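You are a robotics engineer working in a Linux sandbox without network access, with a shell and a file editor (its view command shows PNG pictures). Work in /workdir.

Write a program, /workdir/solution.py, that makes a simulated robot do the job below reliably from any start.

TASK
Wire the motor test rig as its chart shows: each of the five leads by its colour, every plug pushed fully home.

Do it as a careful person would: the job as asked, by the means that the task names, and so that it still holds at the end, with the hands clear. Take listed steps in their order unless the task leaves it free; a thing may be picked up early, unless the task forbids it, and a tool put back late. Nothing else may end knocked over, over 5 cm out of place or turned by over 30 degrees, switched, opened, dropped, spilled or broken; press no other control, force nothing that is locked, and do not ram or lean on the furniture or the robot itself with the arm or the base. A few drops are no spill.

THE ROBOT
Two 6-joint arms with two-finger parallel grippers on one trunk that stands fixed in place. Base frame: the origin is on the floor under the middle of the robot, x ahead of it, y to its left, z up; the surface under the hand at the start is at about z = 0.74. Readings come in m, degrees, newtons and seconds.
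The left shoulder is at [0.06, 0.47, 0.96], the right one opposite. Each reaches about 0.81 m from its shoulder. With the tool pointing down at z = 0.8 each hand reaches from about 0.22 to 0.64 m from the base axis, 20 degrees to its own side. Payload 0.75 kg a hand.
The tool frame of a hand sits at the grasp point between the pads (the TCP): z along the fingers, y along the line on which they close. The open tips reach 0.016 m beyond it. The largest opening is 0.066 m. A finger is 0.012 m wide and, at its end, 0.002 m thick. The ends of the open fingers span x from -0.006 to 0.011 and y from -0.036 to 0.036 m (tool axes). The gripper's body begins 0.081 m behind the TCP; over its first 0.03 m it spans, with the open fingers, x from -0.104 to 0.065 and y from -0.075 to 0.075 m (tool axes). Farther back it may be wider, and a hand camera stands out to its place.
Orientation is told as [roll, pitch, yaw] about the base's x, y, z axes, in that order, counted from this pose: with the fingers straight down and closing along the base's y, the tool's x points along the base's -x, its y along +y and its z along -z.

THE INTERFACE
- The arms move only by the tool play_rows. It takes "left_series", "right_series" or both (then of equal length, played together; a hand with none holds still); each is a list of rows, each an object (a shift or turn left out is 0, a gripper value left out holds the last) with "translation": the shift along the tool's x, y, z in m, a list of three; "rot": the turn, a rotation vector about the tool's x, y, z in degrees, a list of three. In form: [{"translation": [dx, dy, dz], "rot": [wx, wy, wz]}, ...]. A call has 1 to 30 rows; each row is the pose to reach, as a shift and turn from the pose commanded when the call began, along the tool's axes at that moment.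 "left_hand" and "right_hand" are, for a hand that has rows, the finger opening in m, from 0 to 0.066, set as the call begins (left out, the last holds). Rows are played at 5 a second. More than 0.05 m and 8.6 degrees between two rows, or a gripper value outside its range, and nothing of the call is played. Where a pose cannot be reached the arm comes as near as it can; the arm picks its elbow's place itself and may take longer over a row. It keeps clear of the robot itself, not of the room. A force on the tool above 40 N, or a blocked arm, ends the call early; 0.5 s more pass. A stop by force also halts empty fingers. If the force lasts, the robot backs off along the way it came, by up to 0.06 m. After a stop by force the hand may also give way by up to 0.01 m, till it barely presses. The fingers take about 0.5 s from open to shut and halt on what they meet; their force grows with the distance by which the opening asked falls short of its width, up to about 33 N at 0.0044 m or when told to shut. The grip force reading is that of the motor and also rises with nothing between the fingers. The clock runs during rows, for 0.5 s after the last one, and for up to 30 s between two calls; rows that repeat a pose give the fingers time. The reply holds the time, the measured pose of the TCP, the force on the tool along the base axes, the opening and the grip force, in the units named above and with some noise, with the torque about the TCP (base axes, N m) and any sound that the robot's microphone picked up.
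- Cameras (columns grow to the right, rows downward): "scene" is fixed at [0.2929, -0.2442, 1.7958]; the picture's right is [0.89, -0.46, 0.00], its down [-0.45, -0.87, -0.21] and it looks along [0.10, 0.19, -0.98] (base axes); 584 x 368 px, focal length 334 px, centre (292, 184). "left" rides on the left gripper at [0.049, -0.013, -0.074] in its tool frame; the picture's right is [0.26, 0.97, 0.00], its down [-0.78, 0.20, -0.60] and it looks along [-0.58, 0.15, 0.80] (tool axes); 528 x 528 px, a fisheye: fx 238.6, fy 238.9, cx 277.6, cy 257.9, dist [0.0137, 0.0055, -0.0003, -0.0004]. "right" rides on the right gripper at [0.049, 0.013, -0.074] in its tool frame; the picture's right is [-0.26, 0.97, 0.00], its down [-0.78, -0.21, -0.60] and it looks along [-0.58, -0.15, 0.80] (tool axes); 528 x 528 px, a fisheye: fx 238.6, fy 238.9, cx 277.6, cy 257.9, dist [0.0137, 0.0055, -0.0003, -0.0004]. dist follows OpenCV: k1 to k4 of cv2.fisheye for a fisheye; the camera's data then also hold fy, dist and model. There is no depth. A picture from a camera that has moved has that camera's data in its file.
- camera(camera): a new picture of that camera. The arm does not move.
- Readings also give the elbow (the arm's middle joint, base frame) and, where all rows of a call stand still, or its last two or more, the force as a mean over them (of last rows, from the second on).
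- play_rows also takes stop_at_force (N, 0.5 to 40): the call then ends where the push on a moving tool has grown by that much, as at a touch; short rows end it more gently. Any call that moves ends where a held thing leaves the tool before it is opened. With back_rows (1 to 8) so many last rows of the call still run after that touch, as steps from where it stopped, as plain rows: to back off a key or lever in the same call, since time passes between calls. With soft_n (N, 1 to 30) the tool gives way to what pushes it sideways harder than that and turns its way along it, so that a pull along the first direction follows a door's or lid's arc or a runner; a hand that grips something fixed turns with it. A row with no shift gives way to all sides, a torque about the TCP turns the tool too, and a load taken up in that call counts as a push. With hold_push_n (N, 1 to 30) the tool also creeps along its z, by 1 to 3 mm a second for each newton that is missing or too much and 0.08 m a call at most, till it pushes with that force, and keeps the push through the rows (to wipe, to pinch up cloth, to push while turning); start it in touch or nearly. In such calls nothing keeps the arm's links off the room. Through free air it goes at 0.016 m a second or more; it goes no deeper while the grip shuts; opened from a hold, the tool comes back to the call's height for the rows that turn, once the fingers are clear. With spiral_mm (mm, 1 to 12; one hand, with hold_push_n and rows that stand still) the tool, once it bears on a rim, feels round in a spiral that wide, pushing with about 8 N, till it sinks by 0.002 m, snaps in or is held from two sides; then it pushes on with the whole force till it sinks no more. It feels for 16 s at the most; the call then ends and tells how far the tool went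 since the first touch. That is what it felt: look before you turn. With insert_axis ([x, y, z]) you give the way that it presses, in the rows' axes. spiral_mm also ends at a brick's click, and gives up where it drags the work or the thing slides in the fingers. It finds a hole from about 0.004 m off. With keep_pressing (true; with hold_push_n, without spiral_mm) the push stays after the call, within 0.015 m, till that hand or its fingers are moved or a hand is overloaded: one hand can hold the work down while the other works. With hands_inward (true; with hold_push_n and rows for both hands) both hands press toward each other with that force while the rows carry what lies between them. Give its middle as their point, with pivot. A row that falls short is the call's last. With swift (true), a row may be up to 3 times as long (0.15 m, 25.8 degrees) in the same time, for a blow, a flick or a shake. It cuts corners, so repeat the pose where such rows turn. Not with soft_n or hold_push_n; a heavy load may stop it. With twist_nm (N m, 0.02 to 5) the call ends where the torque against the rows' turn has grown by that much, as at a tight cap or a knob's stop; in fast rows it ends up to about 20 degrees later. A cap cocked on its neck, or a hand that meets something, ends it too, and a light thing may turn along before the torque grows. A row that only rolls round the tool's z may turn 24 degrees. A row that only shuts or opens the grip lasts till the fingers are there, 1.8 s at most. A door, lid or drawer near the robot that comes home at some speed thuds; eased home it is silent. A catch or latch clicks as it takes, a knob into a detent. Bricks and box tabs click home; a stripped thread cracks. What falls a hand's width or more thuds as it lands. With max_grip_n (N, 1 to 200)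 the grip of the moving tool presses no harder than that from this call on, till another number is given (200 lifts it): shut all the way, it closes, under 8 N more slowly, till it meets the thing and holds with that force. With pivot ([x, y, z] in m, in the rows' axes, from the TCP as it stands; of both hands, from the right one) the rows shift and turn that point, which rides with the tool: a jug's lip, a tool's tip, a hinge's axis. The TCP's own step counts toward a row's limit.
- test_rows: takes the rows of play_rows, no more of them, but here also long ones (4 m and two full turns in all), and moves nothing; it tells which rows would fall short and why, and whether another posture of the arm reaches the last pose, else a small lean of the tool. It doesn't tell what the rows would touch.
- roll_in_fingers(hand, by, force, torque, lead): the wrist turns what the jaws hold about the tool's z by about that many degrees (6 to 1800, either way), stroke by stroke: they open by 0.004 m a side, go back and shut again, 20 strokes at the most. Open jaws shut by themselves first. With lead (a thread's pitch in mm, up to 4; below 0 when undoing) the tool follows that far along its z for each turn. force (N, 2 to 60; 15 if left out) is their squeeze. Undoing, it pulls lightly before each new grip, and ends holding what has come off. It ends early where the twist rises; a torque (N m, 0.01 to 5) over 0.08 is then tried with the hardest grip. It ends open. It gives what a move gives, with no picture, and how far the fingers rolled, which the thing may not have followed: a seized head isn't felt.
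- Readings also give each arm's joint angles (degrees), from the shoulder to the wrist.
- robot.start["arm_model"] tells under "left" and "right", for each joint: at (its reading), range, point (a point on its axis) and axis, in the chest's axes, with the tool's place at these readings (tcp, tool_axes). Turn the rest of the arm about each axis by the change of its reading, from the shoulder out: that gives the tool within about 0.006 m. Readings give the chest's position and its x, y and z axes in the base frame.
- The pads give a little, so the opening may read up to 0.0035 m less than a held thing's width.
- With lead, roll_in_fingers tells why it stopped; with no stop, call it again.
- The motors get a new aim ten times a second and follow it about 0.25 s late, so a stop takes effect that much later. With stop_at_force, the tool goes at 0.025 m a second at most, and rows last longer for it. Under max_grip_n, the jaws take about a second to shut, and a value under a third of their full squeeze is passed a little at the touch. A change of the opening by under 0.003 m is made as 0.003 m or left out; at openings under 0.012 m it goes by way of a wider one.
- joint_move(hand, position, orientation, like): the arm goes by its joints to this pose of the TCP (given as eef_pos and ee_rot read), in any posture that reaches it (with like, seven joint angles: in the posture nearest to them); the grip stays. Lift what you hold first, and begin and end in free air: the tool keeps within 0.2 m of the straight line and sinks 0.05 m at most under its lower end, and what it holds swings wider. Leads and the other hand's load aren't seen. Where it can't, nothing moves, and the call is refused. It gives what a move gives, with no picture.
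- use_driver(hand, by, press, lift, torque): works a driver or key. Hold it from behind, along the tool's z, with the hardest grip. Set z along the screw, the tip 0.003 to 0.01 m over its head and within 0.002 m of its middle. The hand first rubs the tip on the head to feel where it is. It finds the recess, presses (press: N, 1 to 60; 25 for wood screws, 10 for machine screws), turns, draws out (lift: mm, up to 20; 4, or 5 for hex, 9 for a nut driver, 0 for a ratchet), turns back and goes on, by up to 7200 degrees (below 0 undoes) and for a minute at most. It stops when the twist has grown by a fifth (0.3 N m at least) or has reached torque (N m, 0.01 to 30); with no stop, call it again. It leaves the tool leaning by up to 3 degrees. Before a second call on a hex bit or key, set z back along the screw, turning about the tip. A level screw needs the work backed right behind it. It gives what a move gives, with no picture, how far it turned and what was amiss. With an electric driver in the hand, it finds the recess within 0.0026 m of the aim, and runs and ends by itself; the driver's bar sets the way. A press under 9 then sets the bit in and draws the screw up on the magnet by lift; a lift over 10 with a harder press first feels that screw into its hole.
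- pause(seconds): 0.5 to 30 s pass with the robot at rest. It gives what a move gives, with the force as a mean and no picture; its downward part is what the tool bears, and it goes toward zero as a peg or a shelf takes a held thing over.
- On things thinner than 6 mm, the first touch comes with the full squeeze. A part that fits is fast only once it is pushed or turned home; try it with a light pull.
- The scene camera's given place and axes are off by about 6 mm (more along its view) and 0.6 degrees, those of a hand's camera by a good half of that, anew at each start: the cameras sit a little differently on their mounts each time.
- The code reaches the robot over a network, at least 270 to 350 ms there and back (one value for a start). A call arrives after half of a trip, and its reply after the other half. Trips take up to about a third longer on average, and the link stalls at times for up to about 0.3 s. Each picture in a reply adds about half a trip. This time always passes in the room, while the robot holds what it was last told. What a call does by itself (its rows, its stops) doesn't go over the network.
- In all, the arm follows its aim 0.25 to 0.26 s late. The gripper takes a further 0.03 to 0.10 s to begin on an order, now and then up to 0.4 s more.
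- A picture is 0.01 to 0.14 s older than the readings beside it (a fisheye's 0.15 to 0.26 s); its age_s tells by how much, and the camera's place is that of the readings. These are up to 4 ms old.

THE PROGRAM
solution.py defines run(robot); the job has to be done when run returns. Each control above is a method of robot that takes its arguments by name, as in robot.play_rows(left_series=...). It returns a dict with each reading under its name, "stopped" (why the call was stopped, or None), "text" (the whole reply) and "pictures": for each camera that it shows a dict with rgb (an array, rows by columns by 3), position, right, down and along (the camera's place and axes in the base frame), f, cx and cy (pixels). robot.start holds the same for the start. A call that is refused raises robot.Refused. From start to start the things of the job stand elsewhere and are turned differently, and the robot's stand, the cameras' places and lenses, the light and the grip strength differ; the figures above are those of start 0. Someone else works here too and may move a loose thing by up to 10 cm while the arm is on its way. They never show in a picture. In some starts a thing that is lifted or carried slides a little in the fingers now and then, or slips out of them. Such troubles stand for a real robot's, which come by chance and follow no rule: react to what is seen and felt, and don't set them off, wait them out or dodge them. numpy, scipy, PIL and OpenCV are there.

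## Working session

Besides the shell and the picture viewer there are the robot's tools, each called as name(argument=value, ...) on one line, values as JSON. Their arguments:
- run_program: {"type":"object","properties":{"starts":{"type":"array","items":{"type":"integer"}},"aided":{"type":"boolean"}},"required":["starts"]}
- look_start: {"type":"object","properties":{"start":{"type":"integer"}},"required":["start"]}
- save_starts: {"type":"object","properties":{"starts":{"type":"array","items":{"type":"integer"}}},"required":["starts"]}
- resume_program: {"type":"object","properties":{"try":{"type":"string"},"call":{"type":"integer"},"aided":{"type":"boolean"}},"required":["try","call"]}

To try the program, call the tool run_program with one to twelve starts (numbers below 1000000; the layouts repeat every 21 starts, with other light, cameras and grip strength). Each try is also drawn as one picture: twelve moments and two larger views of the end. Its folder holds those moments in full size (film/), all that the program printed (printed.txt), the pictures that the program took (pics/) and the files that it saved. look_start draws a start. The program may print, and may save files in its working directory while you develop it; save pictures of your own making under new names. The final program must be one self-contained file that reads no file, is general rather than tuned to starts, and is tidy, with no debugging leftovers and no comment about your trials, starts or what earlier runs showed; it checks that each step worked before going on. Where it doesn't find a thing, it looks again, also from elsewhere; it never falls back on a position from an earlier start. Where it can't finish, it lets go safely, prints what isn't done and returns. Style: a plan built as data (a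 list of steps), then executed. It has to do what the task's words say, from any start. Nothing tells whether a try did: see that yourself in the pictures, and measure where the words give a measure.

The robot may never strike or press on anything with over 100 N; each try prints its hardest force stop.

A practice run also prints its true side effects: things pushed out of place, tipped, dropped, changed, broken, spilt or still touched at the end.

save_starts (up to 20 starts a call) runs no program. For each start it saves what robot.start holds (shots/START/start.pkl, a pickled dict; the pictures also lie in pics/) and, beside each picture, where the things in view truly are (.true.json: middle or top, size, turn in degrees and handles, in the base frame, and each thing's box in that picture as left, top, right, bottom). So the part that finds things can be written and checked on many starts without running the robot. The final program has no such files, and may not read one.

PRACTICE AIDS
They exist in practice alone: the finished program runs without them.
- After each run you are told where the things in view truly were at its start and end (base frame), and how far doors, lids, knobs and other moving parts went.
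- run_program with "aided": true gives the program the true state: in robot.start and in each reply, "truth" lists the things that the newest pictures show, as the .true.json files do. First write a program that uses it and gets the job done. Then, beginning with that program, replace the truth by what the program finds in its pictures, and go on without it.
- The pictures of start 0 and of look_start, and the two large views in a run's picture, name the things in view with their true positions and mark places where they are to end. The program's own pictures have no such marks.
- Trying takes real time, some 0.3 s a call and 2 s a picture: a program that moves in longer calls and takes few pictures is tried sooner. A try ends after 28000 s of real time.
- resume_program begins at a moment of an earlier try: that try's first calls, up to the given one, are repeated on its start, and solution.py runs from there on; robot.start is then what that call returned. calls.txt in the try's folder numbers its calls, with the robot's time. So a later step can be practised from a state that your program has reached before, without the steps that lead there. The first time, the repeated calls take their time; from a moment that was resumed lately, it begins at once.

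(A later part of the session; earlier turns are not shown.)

```bash
cd /workdir/dev && wc -l parts/* logger.py && cat mk.sh && cat parts/00_head* parts/10_geometry*
```

```text
   36 parts/00_head.py
  135 parts/10_geometry.py
   84 parts/20_kinematics.py
  245 parts/30_calibration.py
  282 parts/35_plugs.py
   56 parts/37_leads.py
  197 parts/40_arm.py
  598 parts/50_job.py
   86 logger.py
 1719 total
#!/bin/bash
cd /workdir/dev; cat parts/*.py > ../solution.py
[ "$1" = final ] || cat logger.py >> ../solution.py
python -m py_compile ../solution.py && wc -l ../solution.py; rm -rf ../__pycache__
"""Wire the motor test rig: five leads, ten plugs, thirteen sockets in a row.

Everything is reckoned in the rig's frame: the origin lies on the mat under the middle of the
face plates, x points into the rig, y to the left and z up. The hand cameras find that frame
and, with each picture of the rig, calibrate the soft arms against it.
"""
from collections import Counter, namedtuple
from itertools import combinations, permutations

import cv2
import numpy as np
from scipy.ndimage import gaussian_filter, map_coordinates
from scipy.spatial.transform import Rotation

HANDS = ("left", "right")
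SIDE = {"left": 1, "right": -1}

# The chart: which two sockets each lead joins.
CHART = {"red": ("SUPPLY PLUS", "AMMETER 10 A"),
         "yellow": ("AMMETER COM", "CONTROLLER POWER"),
         "black": ("SUPPLY MINUS", "CONTROLLER GND"),
         "blue": ("CONTROLLER OUT A", "MOTOR A"),
         "purple": ("CONTROLLER OUT B", "MOTOR B")}

# The rig's front, from left to right.
SOCKETS = ("SUPPLY EARTH", "SUPPLY MINUS", "SUPPLY PLUS", "AMMETER 10 A", "AMMETER mA", "AMMETER COM",
           "CONTROLLER GND", "CONTROLLER POWER", "CONTROLLER OUT A", "CONTROLLER OUT B",
           "MOTOR A", "MOTOR B", "MOTOR TACHO")
SOCKETS_OF = {colour: sorted(map(SOCKETS.index, names)) for colour, names in CHART.items()}
WIRING = {socket: colour for colour, sockets in SOCKETS_OF.items() for socket in sockets}
SOCKET_Y = (303 - np.array([0, 48, 96, 163, 207, 251, 316, 360, 404, 448, 514, 560, 606])) / 1000
SOCKET_X, SOCKET_Z, SOCKET_RADIUS = -0.0009, 0.048, 0.0107
HOLE_Z, RED_SOCKET = 0.0484, 2
FRAMED_PLATES = ((0.1623, 0.0297), (0.0084, -0.1664), (-0.1877, -0.3262))
PLATE_Z = (0.005, 0.0741)


# ---------------------------------------------------------------- geometry

def turn(rotvec):
    return cv2.Rodrigues(np.asarray(rotvec, float))[0]


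def turn_of(matrix):
    return Rotation.from_matrix(matrix).as_rotvec()


def about_x(angle):
    c, s = np.cos(angle), np.sin(angle)
    return np.array([[1, 0, 0], [0, c, -s], [0, s, c]])


def about_y(angle):
    c, s = np.cos(angle), np.sin(angle)
    return np.array([[c, 0, s], [0, 1, 0], [-s, 0, c]])


def about_z(angle):
    c, s = np.cos(angle), np.sin(angle)
    return np.array([[c, -s, 0], [s, c, 0], [0, 0, 1.0]])


def unit(vectors):
    return vectors / (np.linalg.norm(vectors, axis=-1, keepdims=True) + 1e-12)


def wrap(angle):
    return (angle + np.pi) % (2 * np.pi) - np.pi


class Pose:
    """A place p and axes R (as columns)."""

    def __init__(self, p, R):
        self.p, self.R = np.asarray(p, float), R

    def __matmul__(self, other):
        return Pose(self.p + self.R @ other.p, self.R @ other.R)

    def inverse(self):
        return Pose(-self.R.T @ self.p, self.R.T)

    def apply(self, points):
        return self.p + np.asarray(points) @ self.R.T

    def shifted(self, shift):
        return Pose(self.p + shift, self.R)

    def nudged(self, step):
        """Shifted by step[:3] and turned about its own place by the rotation vector step[3:]."""
        return Pose(self.p + step[:3], turn(step[3:6]) @ self.R)

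    def step_to(self, other):
        return np.r_[other.p - self.p, turn_of(other.R @ self.R.T)]


class View:
    """A picture, its lens and the pose of its camera."""

    def __init__(self, picture, pose=None):
        self.picture, self.rgb = picture, picture["rgb"]
        self.focal = np.array([picture["f"], picture.get("fy", picture["f"])])
        self.centre = np.array([picture["cx"], picture["cy"]])
        self.dist = picture.get("dist")
        if pose is None:
            u, _, vt = np.linalg.svd(np.array([picture["right"], picture["down"], picture["along"]]).T)
            pose = Pose(picture["position"], u @ vt)
        self.pose = pose

    def at(self, pose):
        return View(self.picture, pose)

    def project(self, points):
        q = (np.asarray(points) - self.pose.p) @ self.pose.R
        if self.dist is None:
            return q[..., :2] / np.maximum(q[..., 2:], 1e-3) * self.focal + self.centre
        radius = np.hypot(q[..., 0], q[..., 1]) + 1e-12
        angle = np.arctan2(radius, q[..., 2])
        k, a2 = self.dist, angle * angle
        bent = angle * (1 + a2 * (k[0] + a2 * (k[1] + a2 * (k[2] + a2 * k[3]))))
        return q[..., :2] * (bent / radius)[..., None] * self.focal + self.centre

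    def covers(self, pixels):
        size = np.array(self.rgb.shape[1::-1])
        inside = np.all((pixels > 3) & (pixels < size - 4), axis=-1)
        if self.dist is None:
            return inside
        return inside & (np.linalg.norm(pixels - self.centre, axis=-1) < 1.1 * self.focal[0])


def sample(image, pixels):
    pixels = pixels.astype(np.float32)
    return cv2.remap(image, pixels[..., 0], pixels[..., 1], cv2.INTER_LINEAR)


Outline = namedtuple("Outline", "points along lighter")


def find_edges(view, image, outline, reach):
    """Seek a dark-to-light edge within reach pixels of each outline point: found, pixel, normal."""
    pixels = view.project(outline.points)
    tangent = unit(view.project(outline.points + 1e-4 * unit(outline.along)) - pixels)
    normal = np.stack([-tangent[:, 1], tangent[:, 0]], 1)
    spread = ((view.project(outline.points + 1e-4 * unit(outline.lighter)) - pixels) * normal).sum(1)
    normal *= np.where(spread < 0, -1, 1)[:, None]
    offsets = np.arange(-reach - 1.5, reach + 1.6, 0.5)
    probes = (pixels[:, None, None] + offsets[None, :, None, None] * normal[:, None, None]
              + np.array([-1, 0, 1])[None, None, :, None] * tangent[:, None, None])
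    profile = map_coordinates(image, [probes[..., 1], probes[..., 0]], order=1).mean(2)
    contrast = (profile[:, 4:] - profile[:, :-4]) / (profile[:, 4:] + profile[:, :-4] + 12)
    slope, offsets = profile[:, 3:-1] - profile[:, 1:-3], offsets[2:-2]
    best = 1 + np.argmax((slope * (contrast > 0.1) * (1 - 0.4 * (offsets / reach) ** 2))[:, 1:-1], 1)
    rows = np.arange(len(pixels))
    before, peak, after = (slope[rows, best + k] for k in (-1, 0, 1))
    offset = offsets[best] + 0.5 * np.clip(0.5 * (before - after) / np.minimum(before - 2 * peak + after, -1e-3), -1, 1)
    found = ((contrast[rows, best] > 0.1) & (peak >= np.maximum(before, after))
             & (np.abs(spread) > 0.045) & view.covers(pixels))
    return found, pixels + offset[:, None] * normal, normal


def robust_fit(residuals, start, mean, prior, scale, rounds=4):
    """Gauss-Newton with Cauchy weights and a Gaussian prior: estimate, data's information, residuals."""
    x = np.array(start, float)
    for _ in range(rounds):
        r = residuals(x)
        jacobian = np.stack([(residuals(x + 1e-6 * e) - r) / 1e-6 for e in np.eye(len(x))], 1)
        weighted = jacobian.T / (scale ** 2 + r ** 2)
        information = weighted @ jacobian
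        x = x - np.linalg.solve(information + prior, weighted @ r + prior @ (x - mean))
    return x, information, residuals(x)
```

```bash
cd /workdir/dev && cat parts/50_job*
```

```text
# ---------------------------------------------------------------- grips

FINGERTIP = np.array([[0.0096, 0, 0.016], [-0.0007, 0, 0.016]])
TIP_WIDTH = np.ptp(FINGERTIP[:, 0])
FINGERS = np.array([[x, side * (0.015 + 0.43 * back), 0.016 - back] for back in np.arange(0, 0.051, 0.01)
                    for x in (0.0096 + 0.21 * back, -0.0007 - 0.1 * back) for side in (1, -1)])
TIP, TAIL = np.array([PIN_TIP, 0, 0]), np.array([TAIL_END, 0, 0])
BEND = np.array([-0.2, 0, 0])  # a loose lead lies in a U that turns this far behind its plugs
TILTS, ROLLS = np.radians([30, 25, 35, 20, 40, 45, 15, 50]), np.radians([0, 6, 12, 18, 24, -6, -12])
SWIVELS = np.radians([0, 12, -12, 24, -24])
GRIPPED = (0.0095, 0.0122)
HOVER, OVER_PLUG, OVER_LEAD = 0.058, 0.017, 0.005

# swivel: by which the shutting fingers turn the plug; ahead: of the body's middle;
# raised: the fingertips' height over the plug's underside.
Grip = namedtuple("Grip", "tilt swivel ahead opening raised", defaults=(0.0, -0.002, 0.026, 0.0015))
Load = namedtuple("Load", "colour pose")
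Way = namedtuple("Way", "cost hand grip")


def tool_on(plug, grip):
    """The tool's pose for this grip on a plug."""
    R = tool_axes(heading(plug) + grip.swivel, grip.tilt + np.arcsin(plug.R[2, 0]))
    lowest = min(FINGERTIP @ R.T, key=lambda corner: corner[2])
    return Pose(plug.p + grip.ahead * plug.R[:, 0] + [0, 0, grip.raised - LYING_Z] - lowest, R)


def hover_over(plug, grip):
    """Where the hand looks at a plug before it goes down: above it, and outside the row of plugs in the rig."""
    tool = tool_on(plug, grip._replace(raised=HOVER))
    return tool.shifted([min(-0.042 - tool.apply(FINGERS)[:, 0].max(), 0), 0, 0])


def behind_shoulders(tilt):
    """The grip that puts the fingertips' front corners just behind a plug's body, a little under its axis."""
    return Grip(tilt, ahead=-BODY_END - 0.002 - TIP_WIDTH * np.cos(tilt), raised=LYING_Z - 0.002 - TIP_WIDTH * np.sin(tilt))


def held_by(grip):
    """A plug's pose in the tool frame for this grip."""
    plug = lying(0, 0, 0)
    return tool_on(plug, grip).inverse() @ plug


def squared(held):
    """A held plug lies flat between the pads."""
    return Pose(held.p * [1, 0, 1], about_y(np.arctan2(-held.R[2, 0], held.R[0, 0])))


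def leads_at(photo, plug, grip, along, across, up):
    """How much a photo shows of leads on a grid of places round a grip, the plug itself apart."""
    places = np.stack(np.meshgrid(grip.ahead + along, across, up), -1).reshape(-1, 3)
    pixels = photo.view.project(Pose(plug.p, about_z(heading(plug) + grip.swivel)).apply(places))
    own = cv2.convexHull(photo.view.project(plug.apply(PLUG_BODY * [1.1, 1.15, 1.15])).astype(np.float32))
    beside = [cv2.pointPolygonTest(own, (float(u), float(v)), False) < 0 for u, v in pixels]
    return sample(photo.leads, pixels[None])[0] * beside


def crowding(photos, plug, grip):
    """The share of the fingers' way that leads on the mat take up; higher ones show elsewhere in each photo."""
    along, out = np.linspace(-0.002, 0.009, 6), np.linspace(0.0075, grip.opening / 2 + 0.003, 9)
    return np.min([leads_at(photo, plug, grip, along, np.r_[out, -out], [-0.003]) for photo in photos], 0).mean()


def entry_over(photo, plug, grip):
    """How far to the left of a plug shut fingers best go down between the leads that hang over it."""
    def cost(aside):
        taken = leads_at(photo, plug, grip, np.linspace(0, 0.009, 3), aside + np.linspace(-0.002, 0.002, 3),
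                         np.arange(0.012, 0.046, 0.004))
        return taken.mean() + 8 * abs(aside)

    return min((0, 0.004, -0.004, 0.007, -0.007), key=cost)


# ---------------------------------------------------------------- the job

# Viewpoints of the left hand, mirrored for the right one: x, y, z, and yaw, tilt and roll in degrees.
CALIBRATION_VIEWS = ((-0.14, 0.14, 0.17, 0, 45, -15), (-0.12, 0.2, 0.15, -15, 30, 0), (-0.08, 0.12, 0.11, 10, 40, 0),
                     (-0.1, 0.25, 0.13, -25, 40, 10), (-0.16, 0.1, 0.12, 20, 50, 0), (-0.09, 0.18, 0.1, 0, 35, 0))
SURVEY_VIEWS = ((-0.15, 0.11, 0.15, 0, 13, 0), (-0.15, 0.3, 0.15, 0, 10, 0))
FURTHER_VIEWS = ((-0.07, 0.27, 0.12, 0, 12, 0), (-0.15, 0.03, 0.12, -20, 22, 0), (-0.07, 0.1, 0.12, 0, 22, 0),
                 (-0.13, 0.42, 0.15, 20, 5, 0), (-0.24, 0.34, 0.15, 0, 5, 0), (-0.24, 0.12, 0.15, 0, 8, 0))
# Viewpoints on a socket: x, the way to the hand's own side, z and the tilt in degrees.
SOCKET_VIEWS = ((-0.04, -0.02, 0.12, 35), (-0.04, 0.04, 0.11, 35), (-0.07, 0.01, 0.1, 45))

STANDOFF, HALF_WAY = 0.028, 0.0075
# The pin tries for the hole at these heights; each group starts with a new look at the plug.
PROBES = ((0, 0, 0.0011, -0.0011), (0, 0.002, -0.002, 0))
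PUSHES = (12, 15, 18, 21)
DETOUR = 6  # what a direct way may cost above the best one before the plug is laid down nearer instead
RELAYS = [Way(((tilt - 0.3) / 0.4) ** 2, hand, Grip(tilt))
          for hand in HANDS for tilt in np.radians(range(-30, 61, 10))]


class Job:
    """What is known of the rig and the leads, and the actions that the plan's steps name."""

    def __init__(self, robot):
        self.calibration = Calibration()
        self.arms = {hand: Arm(robot, hand, self.calibration) for hand in HANDS}
        self.loose = {colour: [] for colour in CHART}
        self.cluttered = np.zeros(MAT.shape[:2], bool)
        self.seated = set()     # sockets whose plugs have snapped home
        self.confirmed = set()  # those of them that have been inspected since the last one went in
        self.half_in = set()    # sockets whose plugs need another push
        self.failed = Counter()

    def open_sockets(self, colour):
        return [s for s in SOCKETS_OF[colour] if s not in self.seated | self.half_in]

    # ------------------------------------------------------------ looking

    def look(self, arm):
        """Take a photo and note the loose plugs in it; those that should show and don't lose credit."""
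        photo = arm.look()
        pixels, clear = mat_in_sight(photo.view)
        clear &= sample(photo.fingers, pixels) < 0.5
        self.cluttered[clear] = sample(photo.leads, pixels)[clear] > 0.5
        seen = [self.reconciled(s) for s in find_plugs(photo) if is_loose(photo.view, s)]
        for known in self.loose.values():
            known[:] = [s._replace(score=0.6 * s.score) if clear[mat_cell(s.pose)] else s for s in known]
        for sighting in seen:
            self.remember(sighting)
        return photo, seen

    def reconciled(self, sighting):
        """A sighting, unless a better one had the same plug the other way round."""
        for old in self.loose[sighting.colour]:
            if same_place(old.pose, sighting.pose) and old.score > sighting.score \
                    and old.pose.R[:, 0] @ sighting.pose.R[:, 0] < -0.9:
                return old._replace(score=sighting.score)
        return sighting

    def remember(self, sighting):
        self.forget(sighting.colour, sighting.pose)
        self.loose[sighting.colour].append(sighting)

    def forget(self, colour, plug):
        self.loose[colour] = [s for s in self.loose[colour] if not same_place(s.pose, plug)]

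    def loose_plugs(self, colour):
        """The likeliest poses of a lead's loose plugs, from left to right."""
        likely = sorted(self.loose[colour], key=lambda s: -s.score)[:len(self.open_sockets(colour))]
        return sorted((s.pose for s in likely), key=lambda plug: -plug.p[1])

    @staticmethod
    def own_side(hand, x, y, z, yaw, tilt, roll):
        side = SIDE[hand]
        return Pose([x, y * side, z], tool_axes(*np.radians([yaw * side, tilt, roll * side])))

    def rest_pose(self, hand):
        return self.calibration.base() @ self.own_side(hand, 0.33, 0.35, 0.96, 0, 10, 0)

    def take(self, hand):
        """This hand's arm, once the other one is out of its way."""
        for other in HANDS:
            if other != hand:
                self.park(other)
        return self.arms[hand]

    def ready(self, hand):
        self.arms[hand].jump(self.rest_pose(hand))

    def park(self, hand):
        arm, rest = self.arms[hand], self.rest_pose(hand)
        if np.linalg.norm(arm.pose.p - rest.p) > 0.04:
            arm.travel(rest)

    def calibrate(self, hand):
        """Find the camera's seat on the hand, then the rig, from as many viewpoints as it takes."""
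        arm, pending, sighted, mount = self.take(hand), [], 0, None
        for viewpoint in CALIBRATION_VIEWS:
            pose = self.own_side(hand, *viewpoint)
            if arm.strain(pose) == np.inf:
                continue
            arm.travel(pose, opening=0.066)
            pending.append(arm.photograph())
            if mount is None and len(pending) > 1:
                mount = fit_mount([view for view, _ in pending], arm.given_mount, arm.opening)
            if mount is not None:
                arm.mount = mount
                sighted += sum(arm.sight(view, q) for view, q in pending)
                pending = []
            if sighted >= 3:
                return
        raise Setback(f"the {hand} camera can't make out " + ("its fingers" if mount is None else "the rig"))

    def look_from(self, hand, viewpoint):
        pose = self.own_side(hand, *viewpoint)
        if self.arms[hand].strain(pose) < np.inf:
            self.take(hand).travel(pose, opening=0.066)
            self.look(self.arms[hand])

    def survey(self, hand):
        for viewpoint in SURVEY_VIEWS:
            self.look_from(hand, viewpoint)

    def search(self, colour, count):
        """Look from more and more places until so many loose plugs of a lead are known."""
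        middle = SOCKET_Y[SOCKETS_OF[colour]].mean()
        for viewpoints in (SURVEY_VIEWS, FURTHER_VIEWS):
            for hand in sorted(HANDS, key=lambda hand: -SIDE[hand] * middle):
                for viewpoint in viewpoints:
                    if len(self.loose[colour]) < count:
                        self.look_from(hand, viewpoint)
        if not self.loose[colour]:
            raise Setback(f"no loose {colour} plug is in sight")

    # ------------------------------------------------------------ choosing

    def covering(self, colour, other):
        """How surely a lead, once wired, will hang over another one that is still loose: 0 to 1."""
        plugs, ends = self.loose_plugs(colour), np.array([[TAIL_END, SOCKET_Y[s]] for s in SOCKETS_OF[colour]])
        middle, span = ends.mean(0), np.ptp(ends[:, 1])
        origin = np.mean([plug.apply(BEND)[:2] for plug in plugs], 0) if plugs else middle - [1, 0]
        lean = unit(unit(origin - middle) - [0.7, 0])
        loop = np.float32([*ends, middle + lean * 0.45 * np.sqrt(LEAD_LENGTH ** 2 - span ** 2)])
        gaps = [-cv2.pointPolygonTest(loop, plug.apply(share * BEND)[:2], True)
                for plug in self.loose_plugs(other) for share in (0, 0.3, 0.6)]
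        return np.exp(-(max(min(gaps, default=1), 0) / 0.06) ** 2)

    def way_to_go(self, colour):
        return max((abs(SOCKET_Y[s] - plug.p[1]) for s, plug in zip(self.open_sockets(colour), self.loose_plugs(colour))),
                   default=0)

    def lead_order(self):
        """The leads still to wire, so that they are drawn from under wired ones as little as can be; short ways first."""
        colours = [c for c in CHART if not self.seated.issuperset(SOCKETS_OF[c])]
        cost = {(first, later): self.covering(first, later) * (0.05 + self.way_to_go(later)) + 0.3 * self.way_to_go(first)
                for first, later in permutations(colours, 2)}
        return min(permutations(colours), key=lambda order: sum(cost[pair] for pair in combinations(order, 2)))

    def next_end(self, colour):
        """The socket to fill next and its plug: the shortest way that doesn't lay the lead over its other plug."""
        sockets, plugs = self.open_sockets(colour), self.loose_plugs(colour)
        if len(plugs) == 1:
            return min(sockets, key=lambda s: abs(SOCKET_Y[s] - plugs[0].p[1])), plugs[0]

        def cost(k):
            inward = (SOCKET_Y[sockets[k]] - plugs[1 - k].p[1]) * (2 * k - 1)
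            return abs(SOCKET_Y[sockets[k]] - plugs[k].p[1]) + (inward > -0.04)

        k = min((0, 1), key=cost)
        return sockets[k], plugs[k]

    def best_roll(self, arm, socket, held):
        """The roll about the pin with which an arm reaches a socket most easily: (cost, roll)."""
        def cost(roll):
            poses = (plug_at(socket, depth, roll) @ held.inverse() for depth in (PIN_LENGTH, -STANDOFF))
            return max(arm.strain(pose) for pose in poses) + (roll / 0.3) ** 2

        return min((cost(roll), roll) for roll in -SIDE[arm.hand] * ROLLS)

    def ways_into(self, socket):
        """The hands and tilts that can put a plug into a socket, easiest first."""
        ways = []
        for hand, arm in self.arms.items():
            lever = abs(SOCKET_Y[socket] - self.calibration.base().apply(shoulder_of(hand))[1])
            for tilt in TILTS:
                cost = ((tilt - TILTS[0]) / 0.22) ** 2 + (max(lever - 0.44, 0) / 0.04) ** 2
                ways.append(Way(cost + self.best_roll(arm, socket, held_by(Grip(tilt)))[0], hand, Grip(tilt)))
        if min(ways).cost == np.inf:
            raise Setback("the socket is out of reach")
        return sorted(way for way in ways if way.cost < min(ways).cost + DETOUR)

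    def fingers_fit(self, tool):
        """Whether the open fingers keep off the rig's front and the plugs in it."""
        x, y, z = tool.apply(FINGERS).T
        beside = np.abs(y[:, None] - SOCKET_Y[list(self.seated | self.half_in)]).min(1, initial=1)
        return x.max() < -0.003 and not np.any((x > -0.038) & (np.abs(z - HOLE_Z) < 0.012) & (beside < 0.012))

    def easiest_pick(self, plug, ways):
        """Of these ways the best one once picking this plug up is counted in."""
        def with_pick(way, swivel):
            arm, grip = self.arms[way.hand], way.grip._replace(swivel=swivel)
            tools = tool_on(plug, grip), tool_on(plug, grip._replace(raised=OVER_PLUG)), hover_over(plug, grip)
            strain = max(arm.strain(tool) if self.fingers_fit(tool) else np.inf for tool in tools)
            return Way(way.cost + strain + (swivel / 0.3) ** 2, way.hand, grip)

        return min(with_pick(way, swivel) for way in ways for swivel in SWIVELS)

    def free_spot(self, arm, near, ways=None):
        """A clear place near a pose to lay the held plug down; if ways are given, one of them reaches it with ease.

        Once let go, the plug may swing into line with the bend of its lead.
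        """
        room = cv2.distanceTransform(np.uint8(~self.cluttered), cv2.DIST_L2, 5) * MAT_CELL
        grid, bend = np.s_[80:-35:10, ::10], near.apply(BEND)
        spots = MAT[grid].reshape(-1, 3)
        cost = np.hypot(2 * (spots[:, 0] - near.p[0]), spots[:, 1] - near.p[1]) + 8 * np.maximum(0.025 - room[grid].ravel(), 0)
        for swing in (1, 0):
            for x, y, _ in spots[np.argsort(cost)]:
                in_line = np.arctan2(y - bend[1], x - bend[0])
                for yaw in in_line.clip(-1, 1) + np.radians([0, -20, 20, -40, 40]):
                    spot, swung = lying(x, y, yaw), lying(x, y, yaw + swing * (in_line - yaw))
                    if arm.strain(spot @ arm.load.pose.inverse()) < 2:
                        if ways is None or self.easiest_pick(swung, ways).cost < ways[0].cost + DETOUR / 2:
                            return spot
                        break
        raise Setback("there is no place to lay the plug down")

    # ------------------------------------------------------------ fetching a plug

    def wire(self, colour):
        """Bring both plugs of a lead home."""
        while not self.seated.issuperset(SOCKETS_OF[colour]):
            stuck = self.half_in.intersection(SOCKETS_OF[colour])
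            if stuck:
                self.reseat(min(stuck))
            else:
                self.plug_in(colour)

    def plug_in(self, colour):
        """Bring one more plug of a lead to its socket, by way of the mat if one grip won't do."""
        self.search(colour, len(self.open_sockets(colour)))
        for _ in range(8):
            self.search(colour, 1)
            socket, plug = self.next_end(colour)
            ways = self.ways_into(socket)
            way = self.easiest_pick(plug, ways)
            direct = way.cost < ways[0].cost + DETOUR
            if not direct:
                way = self.easiest_pick(plug, RELAYS)
            if way.cost == np.inf:
                self.forget(colour, plug)
                continue
            arm = self.take(way.hand)
            if not self.pick(arm, colour, plug, way.grip):
                continue
            if direct and self.best_roll(arm, socket, arm.load.pose)[0] < np.inf:
                return self.insert(arm, socket)
            self.lay_down(arm, self.free_spot(arm, plug, ways))
        raise Setback("the plug couldn't be picked up")

    def pick(self, arm, colour, plug, grip):
        """Take a plug off the mat; False if it isn't where it was or the grip fails.

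        The fingers go down shut and open just over the plug, which parts the leads that hang there.
        """
        arm.travel(hover_over(plug, grip), opening=0)
        above, plug = self.find_again(arm, colour, plug)
        if plug is None:
            return False
        tool = tool_on(plug, grip._replace(raised=OVER_PLUG))
        aside = entry_over(above, plug, grip) * tool.R[:, 1]
        arm.glide(hover_over(plug, grip).shifted(aside), tool.shifted(aside))
        arm.glide(tool, stride=0.002, opening=grip.opening)
        photos = above, arm.look()
        plug = plug_from_close(photos, colour, plug)
        if plug is None or not any(self.pinch(arm, plug, g) for g in self.grips_for(photos, colour, plug, grip)):
            arm.glide(arm.pose.shifted([0, 0, 0.03]))
            return False
        self.forget(colour, plug)
        arm.load = Load(colour, squared(arm.pose.inverse() @ plug))
        back = -0.024 * about_z(heading(plug) + grip.swivel)[:, 0]
        back[0] = min(back[0], -0.045 - plug.apply([TIP, TAIL])[:, 0].max())
        arm.glide(arm.pose.shifted(0.3 * back + [0, 0, 0.005]), arm.pose.shifted(back + [0, 0, 0.012]), stride=0.006)
        return True

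    def find_again(self, arm, colour, plug):
        """A photo from over a plug, and its pose if it still lies as it did, if partly hidden."""
        photo, seen = self.look(arm)
        near = [s for s in seen if s.colour == colour and np.linalg.norm((s.pose.p - plug.p)[:2]) < 0.03]
        sighting = max(near, key=lambda s: s.score) if near else examine(photo, colour, plug, CLOSE_SPREAD)
        self.forget(colour, plug)
        if sighting.score < 0.15:
            return photo, None
        self.remember(sighting)
        step = plug.step_to(sighting.pose)
        return photo, sighting.pose if np.linalg.norm(step[:2]) < 0.015 and abs(step[5]) < 0.25 else None

    def grips_for(self, photos, colour, plug, grip):
        """The grip that keeps the fingers best off other leads, low and then over them, or the other way round."""
        grips = [grip._replace(ahead=ahead, opening=opening) for ahead in (-0.002, -0.005, 0.001, -0.008)
                 for opening in (0.026, 0.02 + 0.012 * abs(grip.swivel))]
        grip = min(grips, key=lambda g: crowding(photos, plug, g) + 3 * abs(g.ahead + 0.002) + 2 * (0.026 - g.opening)
                   + 0.15 * self.failed[colour, g.ahead])
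        raised = grip._replace(raised=OVER_LEAD)
        yield from (raised, grip) if crowding(photos, plug, grip) > 0.1 else (grip, raised)
        self.failed[colour, grip.ahead] += 1

    def pinch(self, arm, plug, grip):
        """Lower the fingers round a plug and shut them; they open again unless they hold just the plug."""
        tool = tool_on(plug, grip)
        arm.glide(tool.shifted([0, 0, OVER_PLUG - 0.002 - grip.raised]), tool, stride=0.004, opening=grip.opening)
        miss = arm.pose.p - tool.p
        if miss[2] + grip.raised > LYING_Z + 0.0015:
            return False
        if miss[2] > 0.001 or np.linalg.norm(miss[:2]) > 0.0025:
            arm.glide(tool.shifted(np.r_[-0.5 * miss[:2].clip(-0.003, 0.003), miss[2] - 0.0005]), stride=0.002)
        arm.grip(0)
        if GRIPPED[0] < arm.opening < GRIPPED[1]:
            return True
        arm.grip(grip.opening)
        return False

    def lay_down(self, arm, spot):
        tool = spot @ arm.load.pose.inverse()
        arm.travel(tool.shifted([0, 0, 0.012]))
        arm.glide(tool.shifted([0, 0, 0.0015]), stride=0.004)
        arm.grip(0.024)
        self.remember(Sighting(arm.load.colour, spot, 0.7))
        arm.load = None
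        arm.glide(tool.shifted([0, 0, HOVER]), stride=0.012)
        self.look(arm)

    # ------------------------------------------------------------ plugging it in

    @staticmethod
    def tool_at(arm, socket, depth, roll):
        return plug_at(socket, depth, roll) @ arm.load.pose.inverse()

    @staticmethod
    def depth_of(arm):
        return (arm.pose @ arm.load.pose).apply(TIP)[0] - SOCKET_X

    def insert(self, arm, socket):
        """Line the pin up with the socket, feel it in and push it home."""
        roll = self.best_roll(arm, socket, arm.load.pose)[1]
        for move, heights in zip((arm.travel, arm.glide), PROBES):
            move(self.showing_pose(arm, socket, roll))
            self.check_load(arm)
            for height in heights:
                if self.probe(arm, socket, roll, arm.aim_high + height):
                    arm.aim_high = np.clip(arm.aim_high + 0.4 * height, -0.0008, 0.0008)
                    return self.push_home(arm, socket, roll)
        raise Setback("the pin doesn't find the hole")

    def showing_pose(self, arm, socket, roll):
        """Short of the socket, and so low that the camera sees the plug's nose against the plate under it."""
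        tool = self.tool_at(arm, socket, -STANDOFF, roll)
        eye, nose = (tool @ arm.mount).p, plug_at(socket, -STANDOFF).apply([BODY_END, 0, LYING_Z])
        backdrop = nose[2] - nose[0] * (nose[2] - eye[2]) / (nose[0] - eye[0])
        return tool.shifted([0, 0, min(SOCKET_Z - SOCKET_RADIUS - 0.003 - backdrop, 0)])

    def check_load(self, arm):
        """See how the plug lies in the fingers now."""
        (colour, before), photo = arm.load, arm.look()
        photo.view = photo.view.at(arm.mount)
        held, agreement = fit_held_plug(photo, colour, before, arm.opening)
        if arm.opening < GRIPPED[0] or agreement < 0.3 or np.linalg.norm(before.step_to(held)[3:]) > 0.22:
            raise Setback("the plug has slipped in the fingers")
        arm.load = Load(colour, held)

    def probe(self, arm, socket, roll, height):
        """Lead the pin gently to the hole; True if it goes in. A touch on the socket tells where the tip is."""
        far, near, inside = (self.tool_at(arm, socket, depth, roll).shifted([0, 0, height])
                             for depth in (-0.008, -0.0025, 0.0035))
        arm.settle(far)
        arm.snapped = False
        arm.settle(near)
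        arm.glide(inside, stride=0.004)
        touch = self.depth_of(arm)
        for force, least in ((3, -0.0005), (8, 0.0018)):
            if self.depth_of(arm) < least:
                break
            self.push(arm, socket, roll, force)
        if self.depth_of(arm) > 0.005:
            return True
        sight_line = unit(arm.load.pose.apply(TIP) - arm.mount.p)
        error = np.clip(-0.6 * touch / (arm.pose.R @ sight_line)[0], -0.002, 0.004)
        arm.load = arm.load._replace(pose=arm.load.pose.shifted(error * sight_line))
        return False

    def push(self, arm, socket, roll, force):
        depth = min(self.depth_of(arm) + 0.0025, PIN_LENGTH)
        arm.press(self.tool_at(arm, socket, depth, roll), arm.load.pose.apply(TIP), force)

    def push_home(self, arm, socket, roll):
        """Push harder and harder until the plug snaps in or the fingers slide along it, and let go."""
        try:
            for force in PUSHES:
                if not arm.snapped and self.depth_of(arm) < PIN_LENGTH + 0.003:
                    self.push(arm, socket, roll, force)
            arm.press(self.tool_at(arm, socket, min(self.depth_of(arm), PIN_LENGTH), roll), arm.load.pose.p, 0, rows=4)
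        except Halted as halt:
            print(f"the push into {SOCKETS[socket]} ended early: {halt}")
        self.half_in.discard(socket)
        (self.seated if arm.snapped else self.half_in).add(socket)
        self.confirmed.clear()
        arm.load = None
        arm.grip(0.021)
        arm.glide(arm.pose.shifted(about_x(roll) @ [-0.012, 0, 0.03]))
        self.look(arm)
        if socket not in self.seated:
            raise Setback("the plug didn't snap home")

    def reseat(self, socket):
        """Push a plug that sticks half way from behind its shoulders; if that has failed, pull it out and start anew."""
        depth = next((depths[socket] for depths in self.view_sockets(socket) if depths[socket] is not None), HALF_WAY)
        if depth == 0:
            return self.half_in.remove(socket)
        anew = self.failed[socket] % 2
        self.failed[socket] += 1
        way = self.ways_into(socket)[0]
        grip = way.grip if anew else behind_shoulders(way.grip.tilt)
        arm, held = self.take(way.hand), held_by(grip)
        roll = self.best_roll(arm, socket, held)[1]
        plug = plug_at(socket, depth, roll)
        arm.travel((plug @ held.inverse()).shifted(about_x(roll) @ [-0.006, 0, 0.022]), opening=grip.opening)
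        arm.look()
        arm.glide(plug @ held.inverse(), stride=0.004)
        arm.grip(0)
        arm.snapped = False
        if anew and arm.opening < GRIPPED[0]:
            self.half_in.remove(socket)
            raise Setback("there is no plug to grip")
        arm.load = Load(WIRING[socket], squared(arm.pose.inverse() @ plug))
        if not anew:
            return self.push_home(arm, socket, roll)
        self.half_in.remove(socket)
        arm.glide(self.tool_at(arm, socket, -STANDOFF, roll), stride=0.004)
        self.insert(arm, socket)

    def view_sockets(self, socket):
        """From one viewpoint after the other, how deep plugs sit in this socket and its neighbours."""
        hand = self.ways_into(socket)[0].hand
        for x, aside, z, tilt in SOCKET_VIEWS:
            poses = [self.own_side(hand, x, SIDE[hand] * SOCKET_Y[socket] + aside, z, 0, tilt, -roll) for roll in (0, 12, 24)]
            pose = min(poses, key=self.arms[hand].strain)
            if self.arms[hand].strain(pose) < np.inf:
                self.take(hand).travel(pose, opening=0.066)
                photo = self.arms[hand].look()
                yield {s: pin_depth(photo, s) for s in WIRING if abs(SOCKET_Y[s] - pose.p[1]) < 0.11}

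    def inspect(self, socket):
        """See what a socket holds; the neighbours whose plugs have snapped home are checked on the way."""
        readings = []
        for depths in () if socket in self.confirmed else self.view_sockets(socket):
            self.confirmed |= {s for s in self.seated if (depths.get(s) or 0) > PIN_LENGTH - 0.0025}
            readings += [] if depths[socket] is None else [depths[socket]]
            if socket in self.confirmed:
                return
        if len(readings) < 2:
            self.confirmed |= self.seated & {socket}
        else:
            self.seated.discard(socket)
            (self.half_in.add if min(readings) > 0 else self.half_in.discard)(socket)

    def recover(self):
        """Back away from the rig and lay down whatever is held."""
        for arm in self.arms.values():
            try:
                if arm.load and self.depth_of(arm) > -0.02:
                    arm.glide(arm.pose.shifted([-0.025 - self.depth_of(arm), 0, 0]), stride=0.004)
                if arm.load and arm.opening > 0.006:
                    self.lay_down(arm, self.free_spot(arm, lying(-0.11, arm.pose.p[1], 0)))
                elif arm.opening < 0.016:
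                    arm.load = None
                    arm.grip(0.026)
            except Setback as setback:
                print(f"the {arm.hand} hand couldn't free itself: {setback}")


# ---------------------------------------------------------------- the plan

Step = namedtuple("Step", "action subject tries", defaults=(3,))

PREPARATION = [Step("ready", "left"), Step("ready", "right"), Step("calibrate", "left"), Step("survey", "left"),
               Step("calibrate", "right"), Step("survey", "right")]
INSPECTION = [Step("inspect", socket) for socket in sorted(WIRING)]
FINISH = [Step("park", hand) for hand in HANDS]


def wiring_steps(job):
    """Lead by lead, both plugs in turn."""
    return [Step("wire", colour, tries=6) for colour in job.lead_order()]


def attempt(job, step):
    for _ in range(step.tries):
        try:
            getattr(job, step.action)(step.subject)
            return True
        except Setback as setback:
            print(f"{step.action} {step.subject}: {setback}")
            job.recover()
    return False


def execute(job, plan):
    """Do the steps in turn; True if all worked."""
    return all([attempt(job, step) for step in plan])


def run(robot):
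    job = Job(robot)
    if execute(job, PREPARATION):
        for _ in range(3):
            execute(job, wiring_steps(job) + INSPECTION)
            if job.confirmed == set(WIRING):
                break
    job.recover()
    execute(job, FINISH)
    missing = [f"{WIRING[socket]} in {SOCKETS[socket]}" for socket in sorted(set(WIRING) - job.confirmed)]
    print("Not done: " + ", ".join(missing) if missing else "All ten plugs are home.")
```

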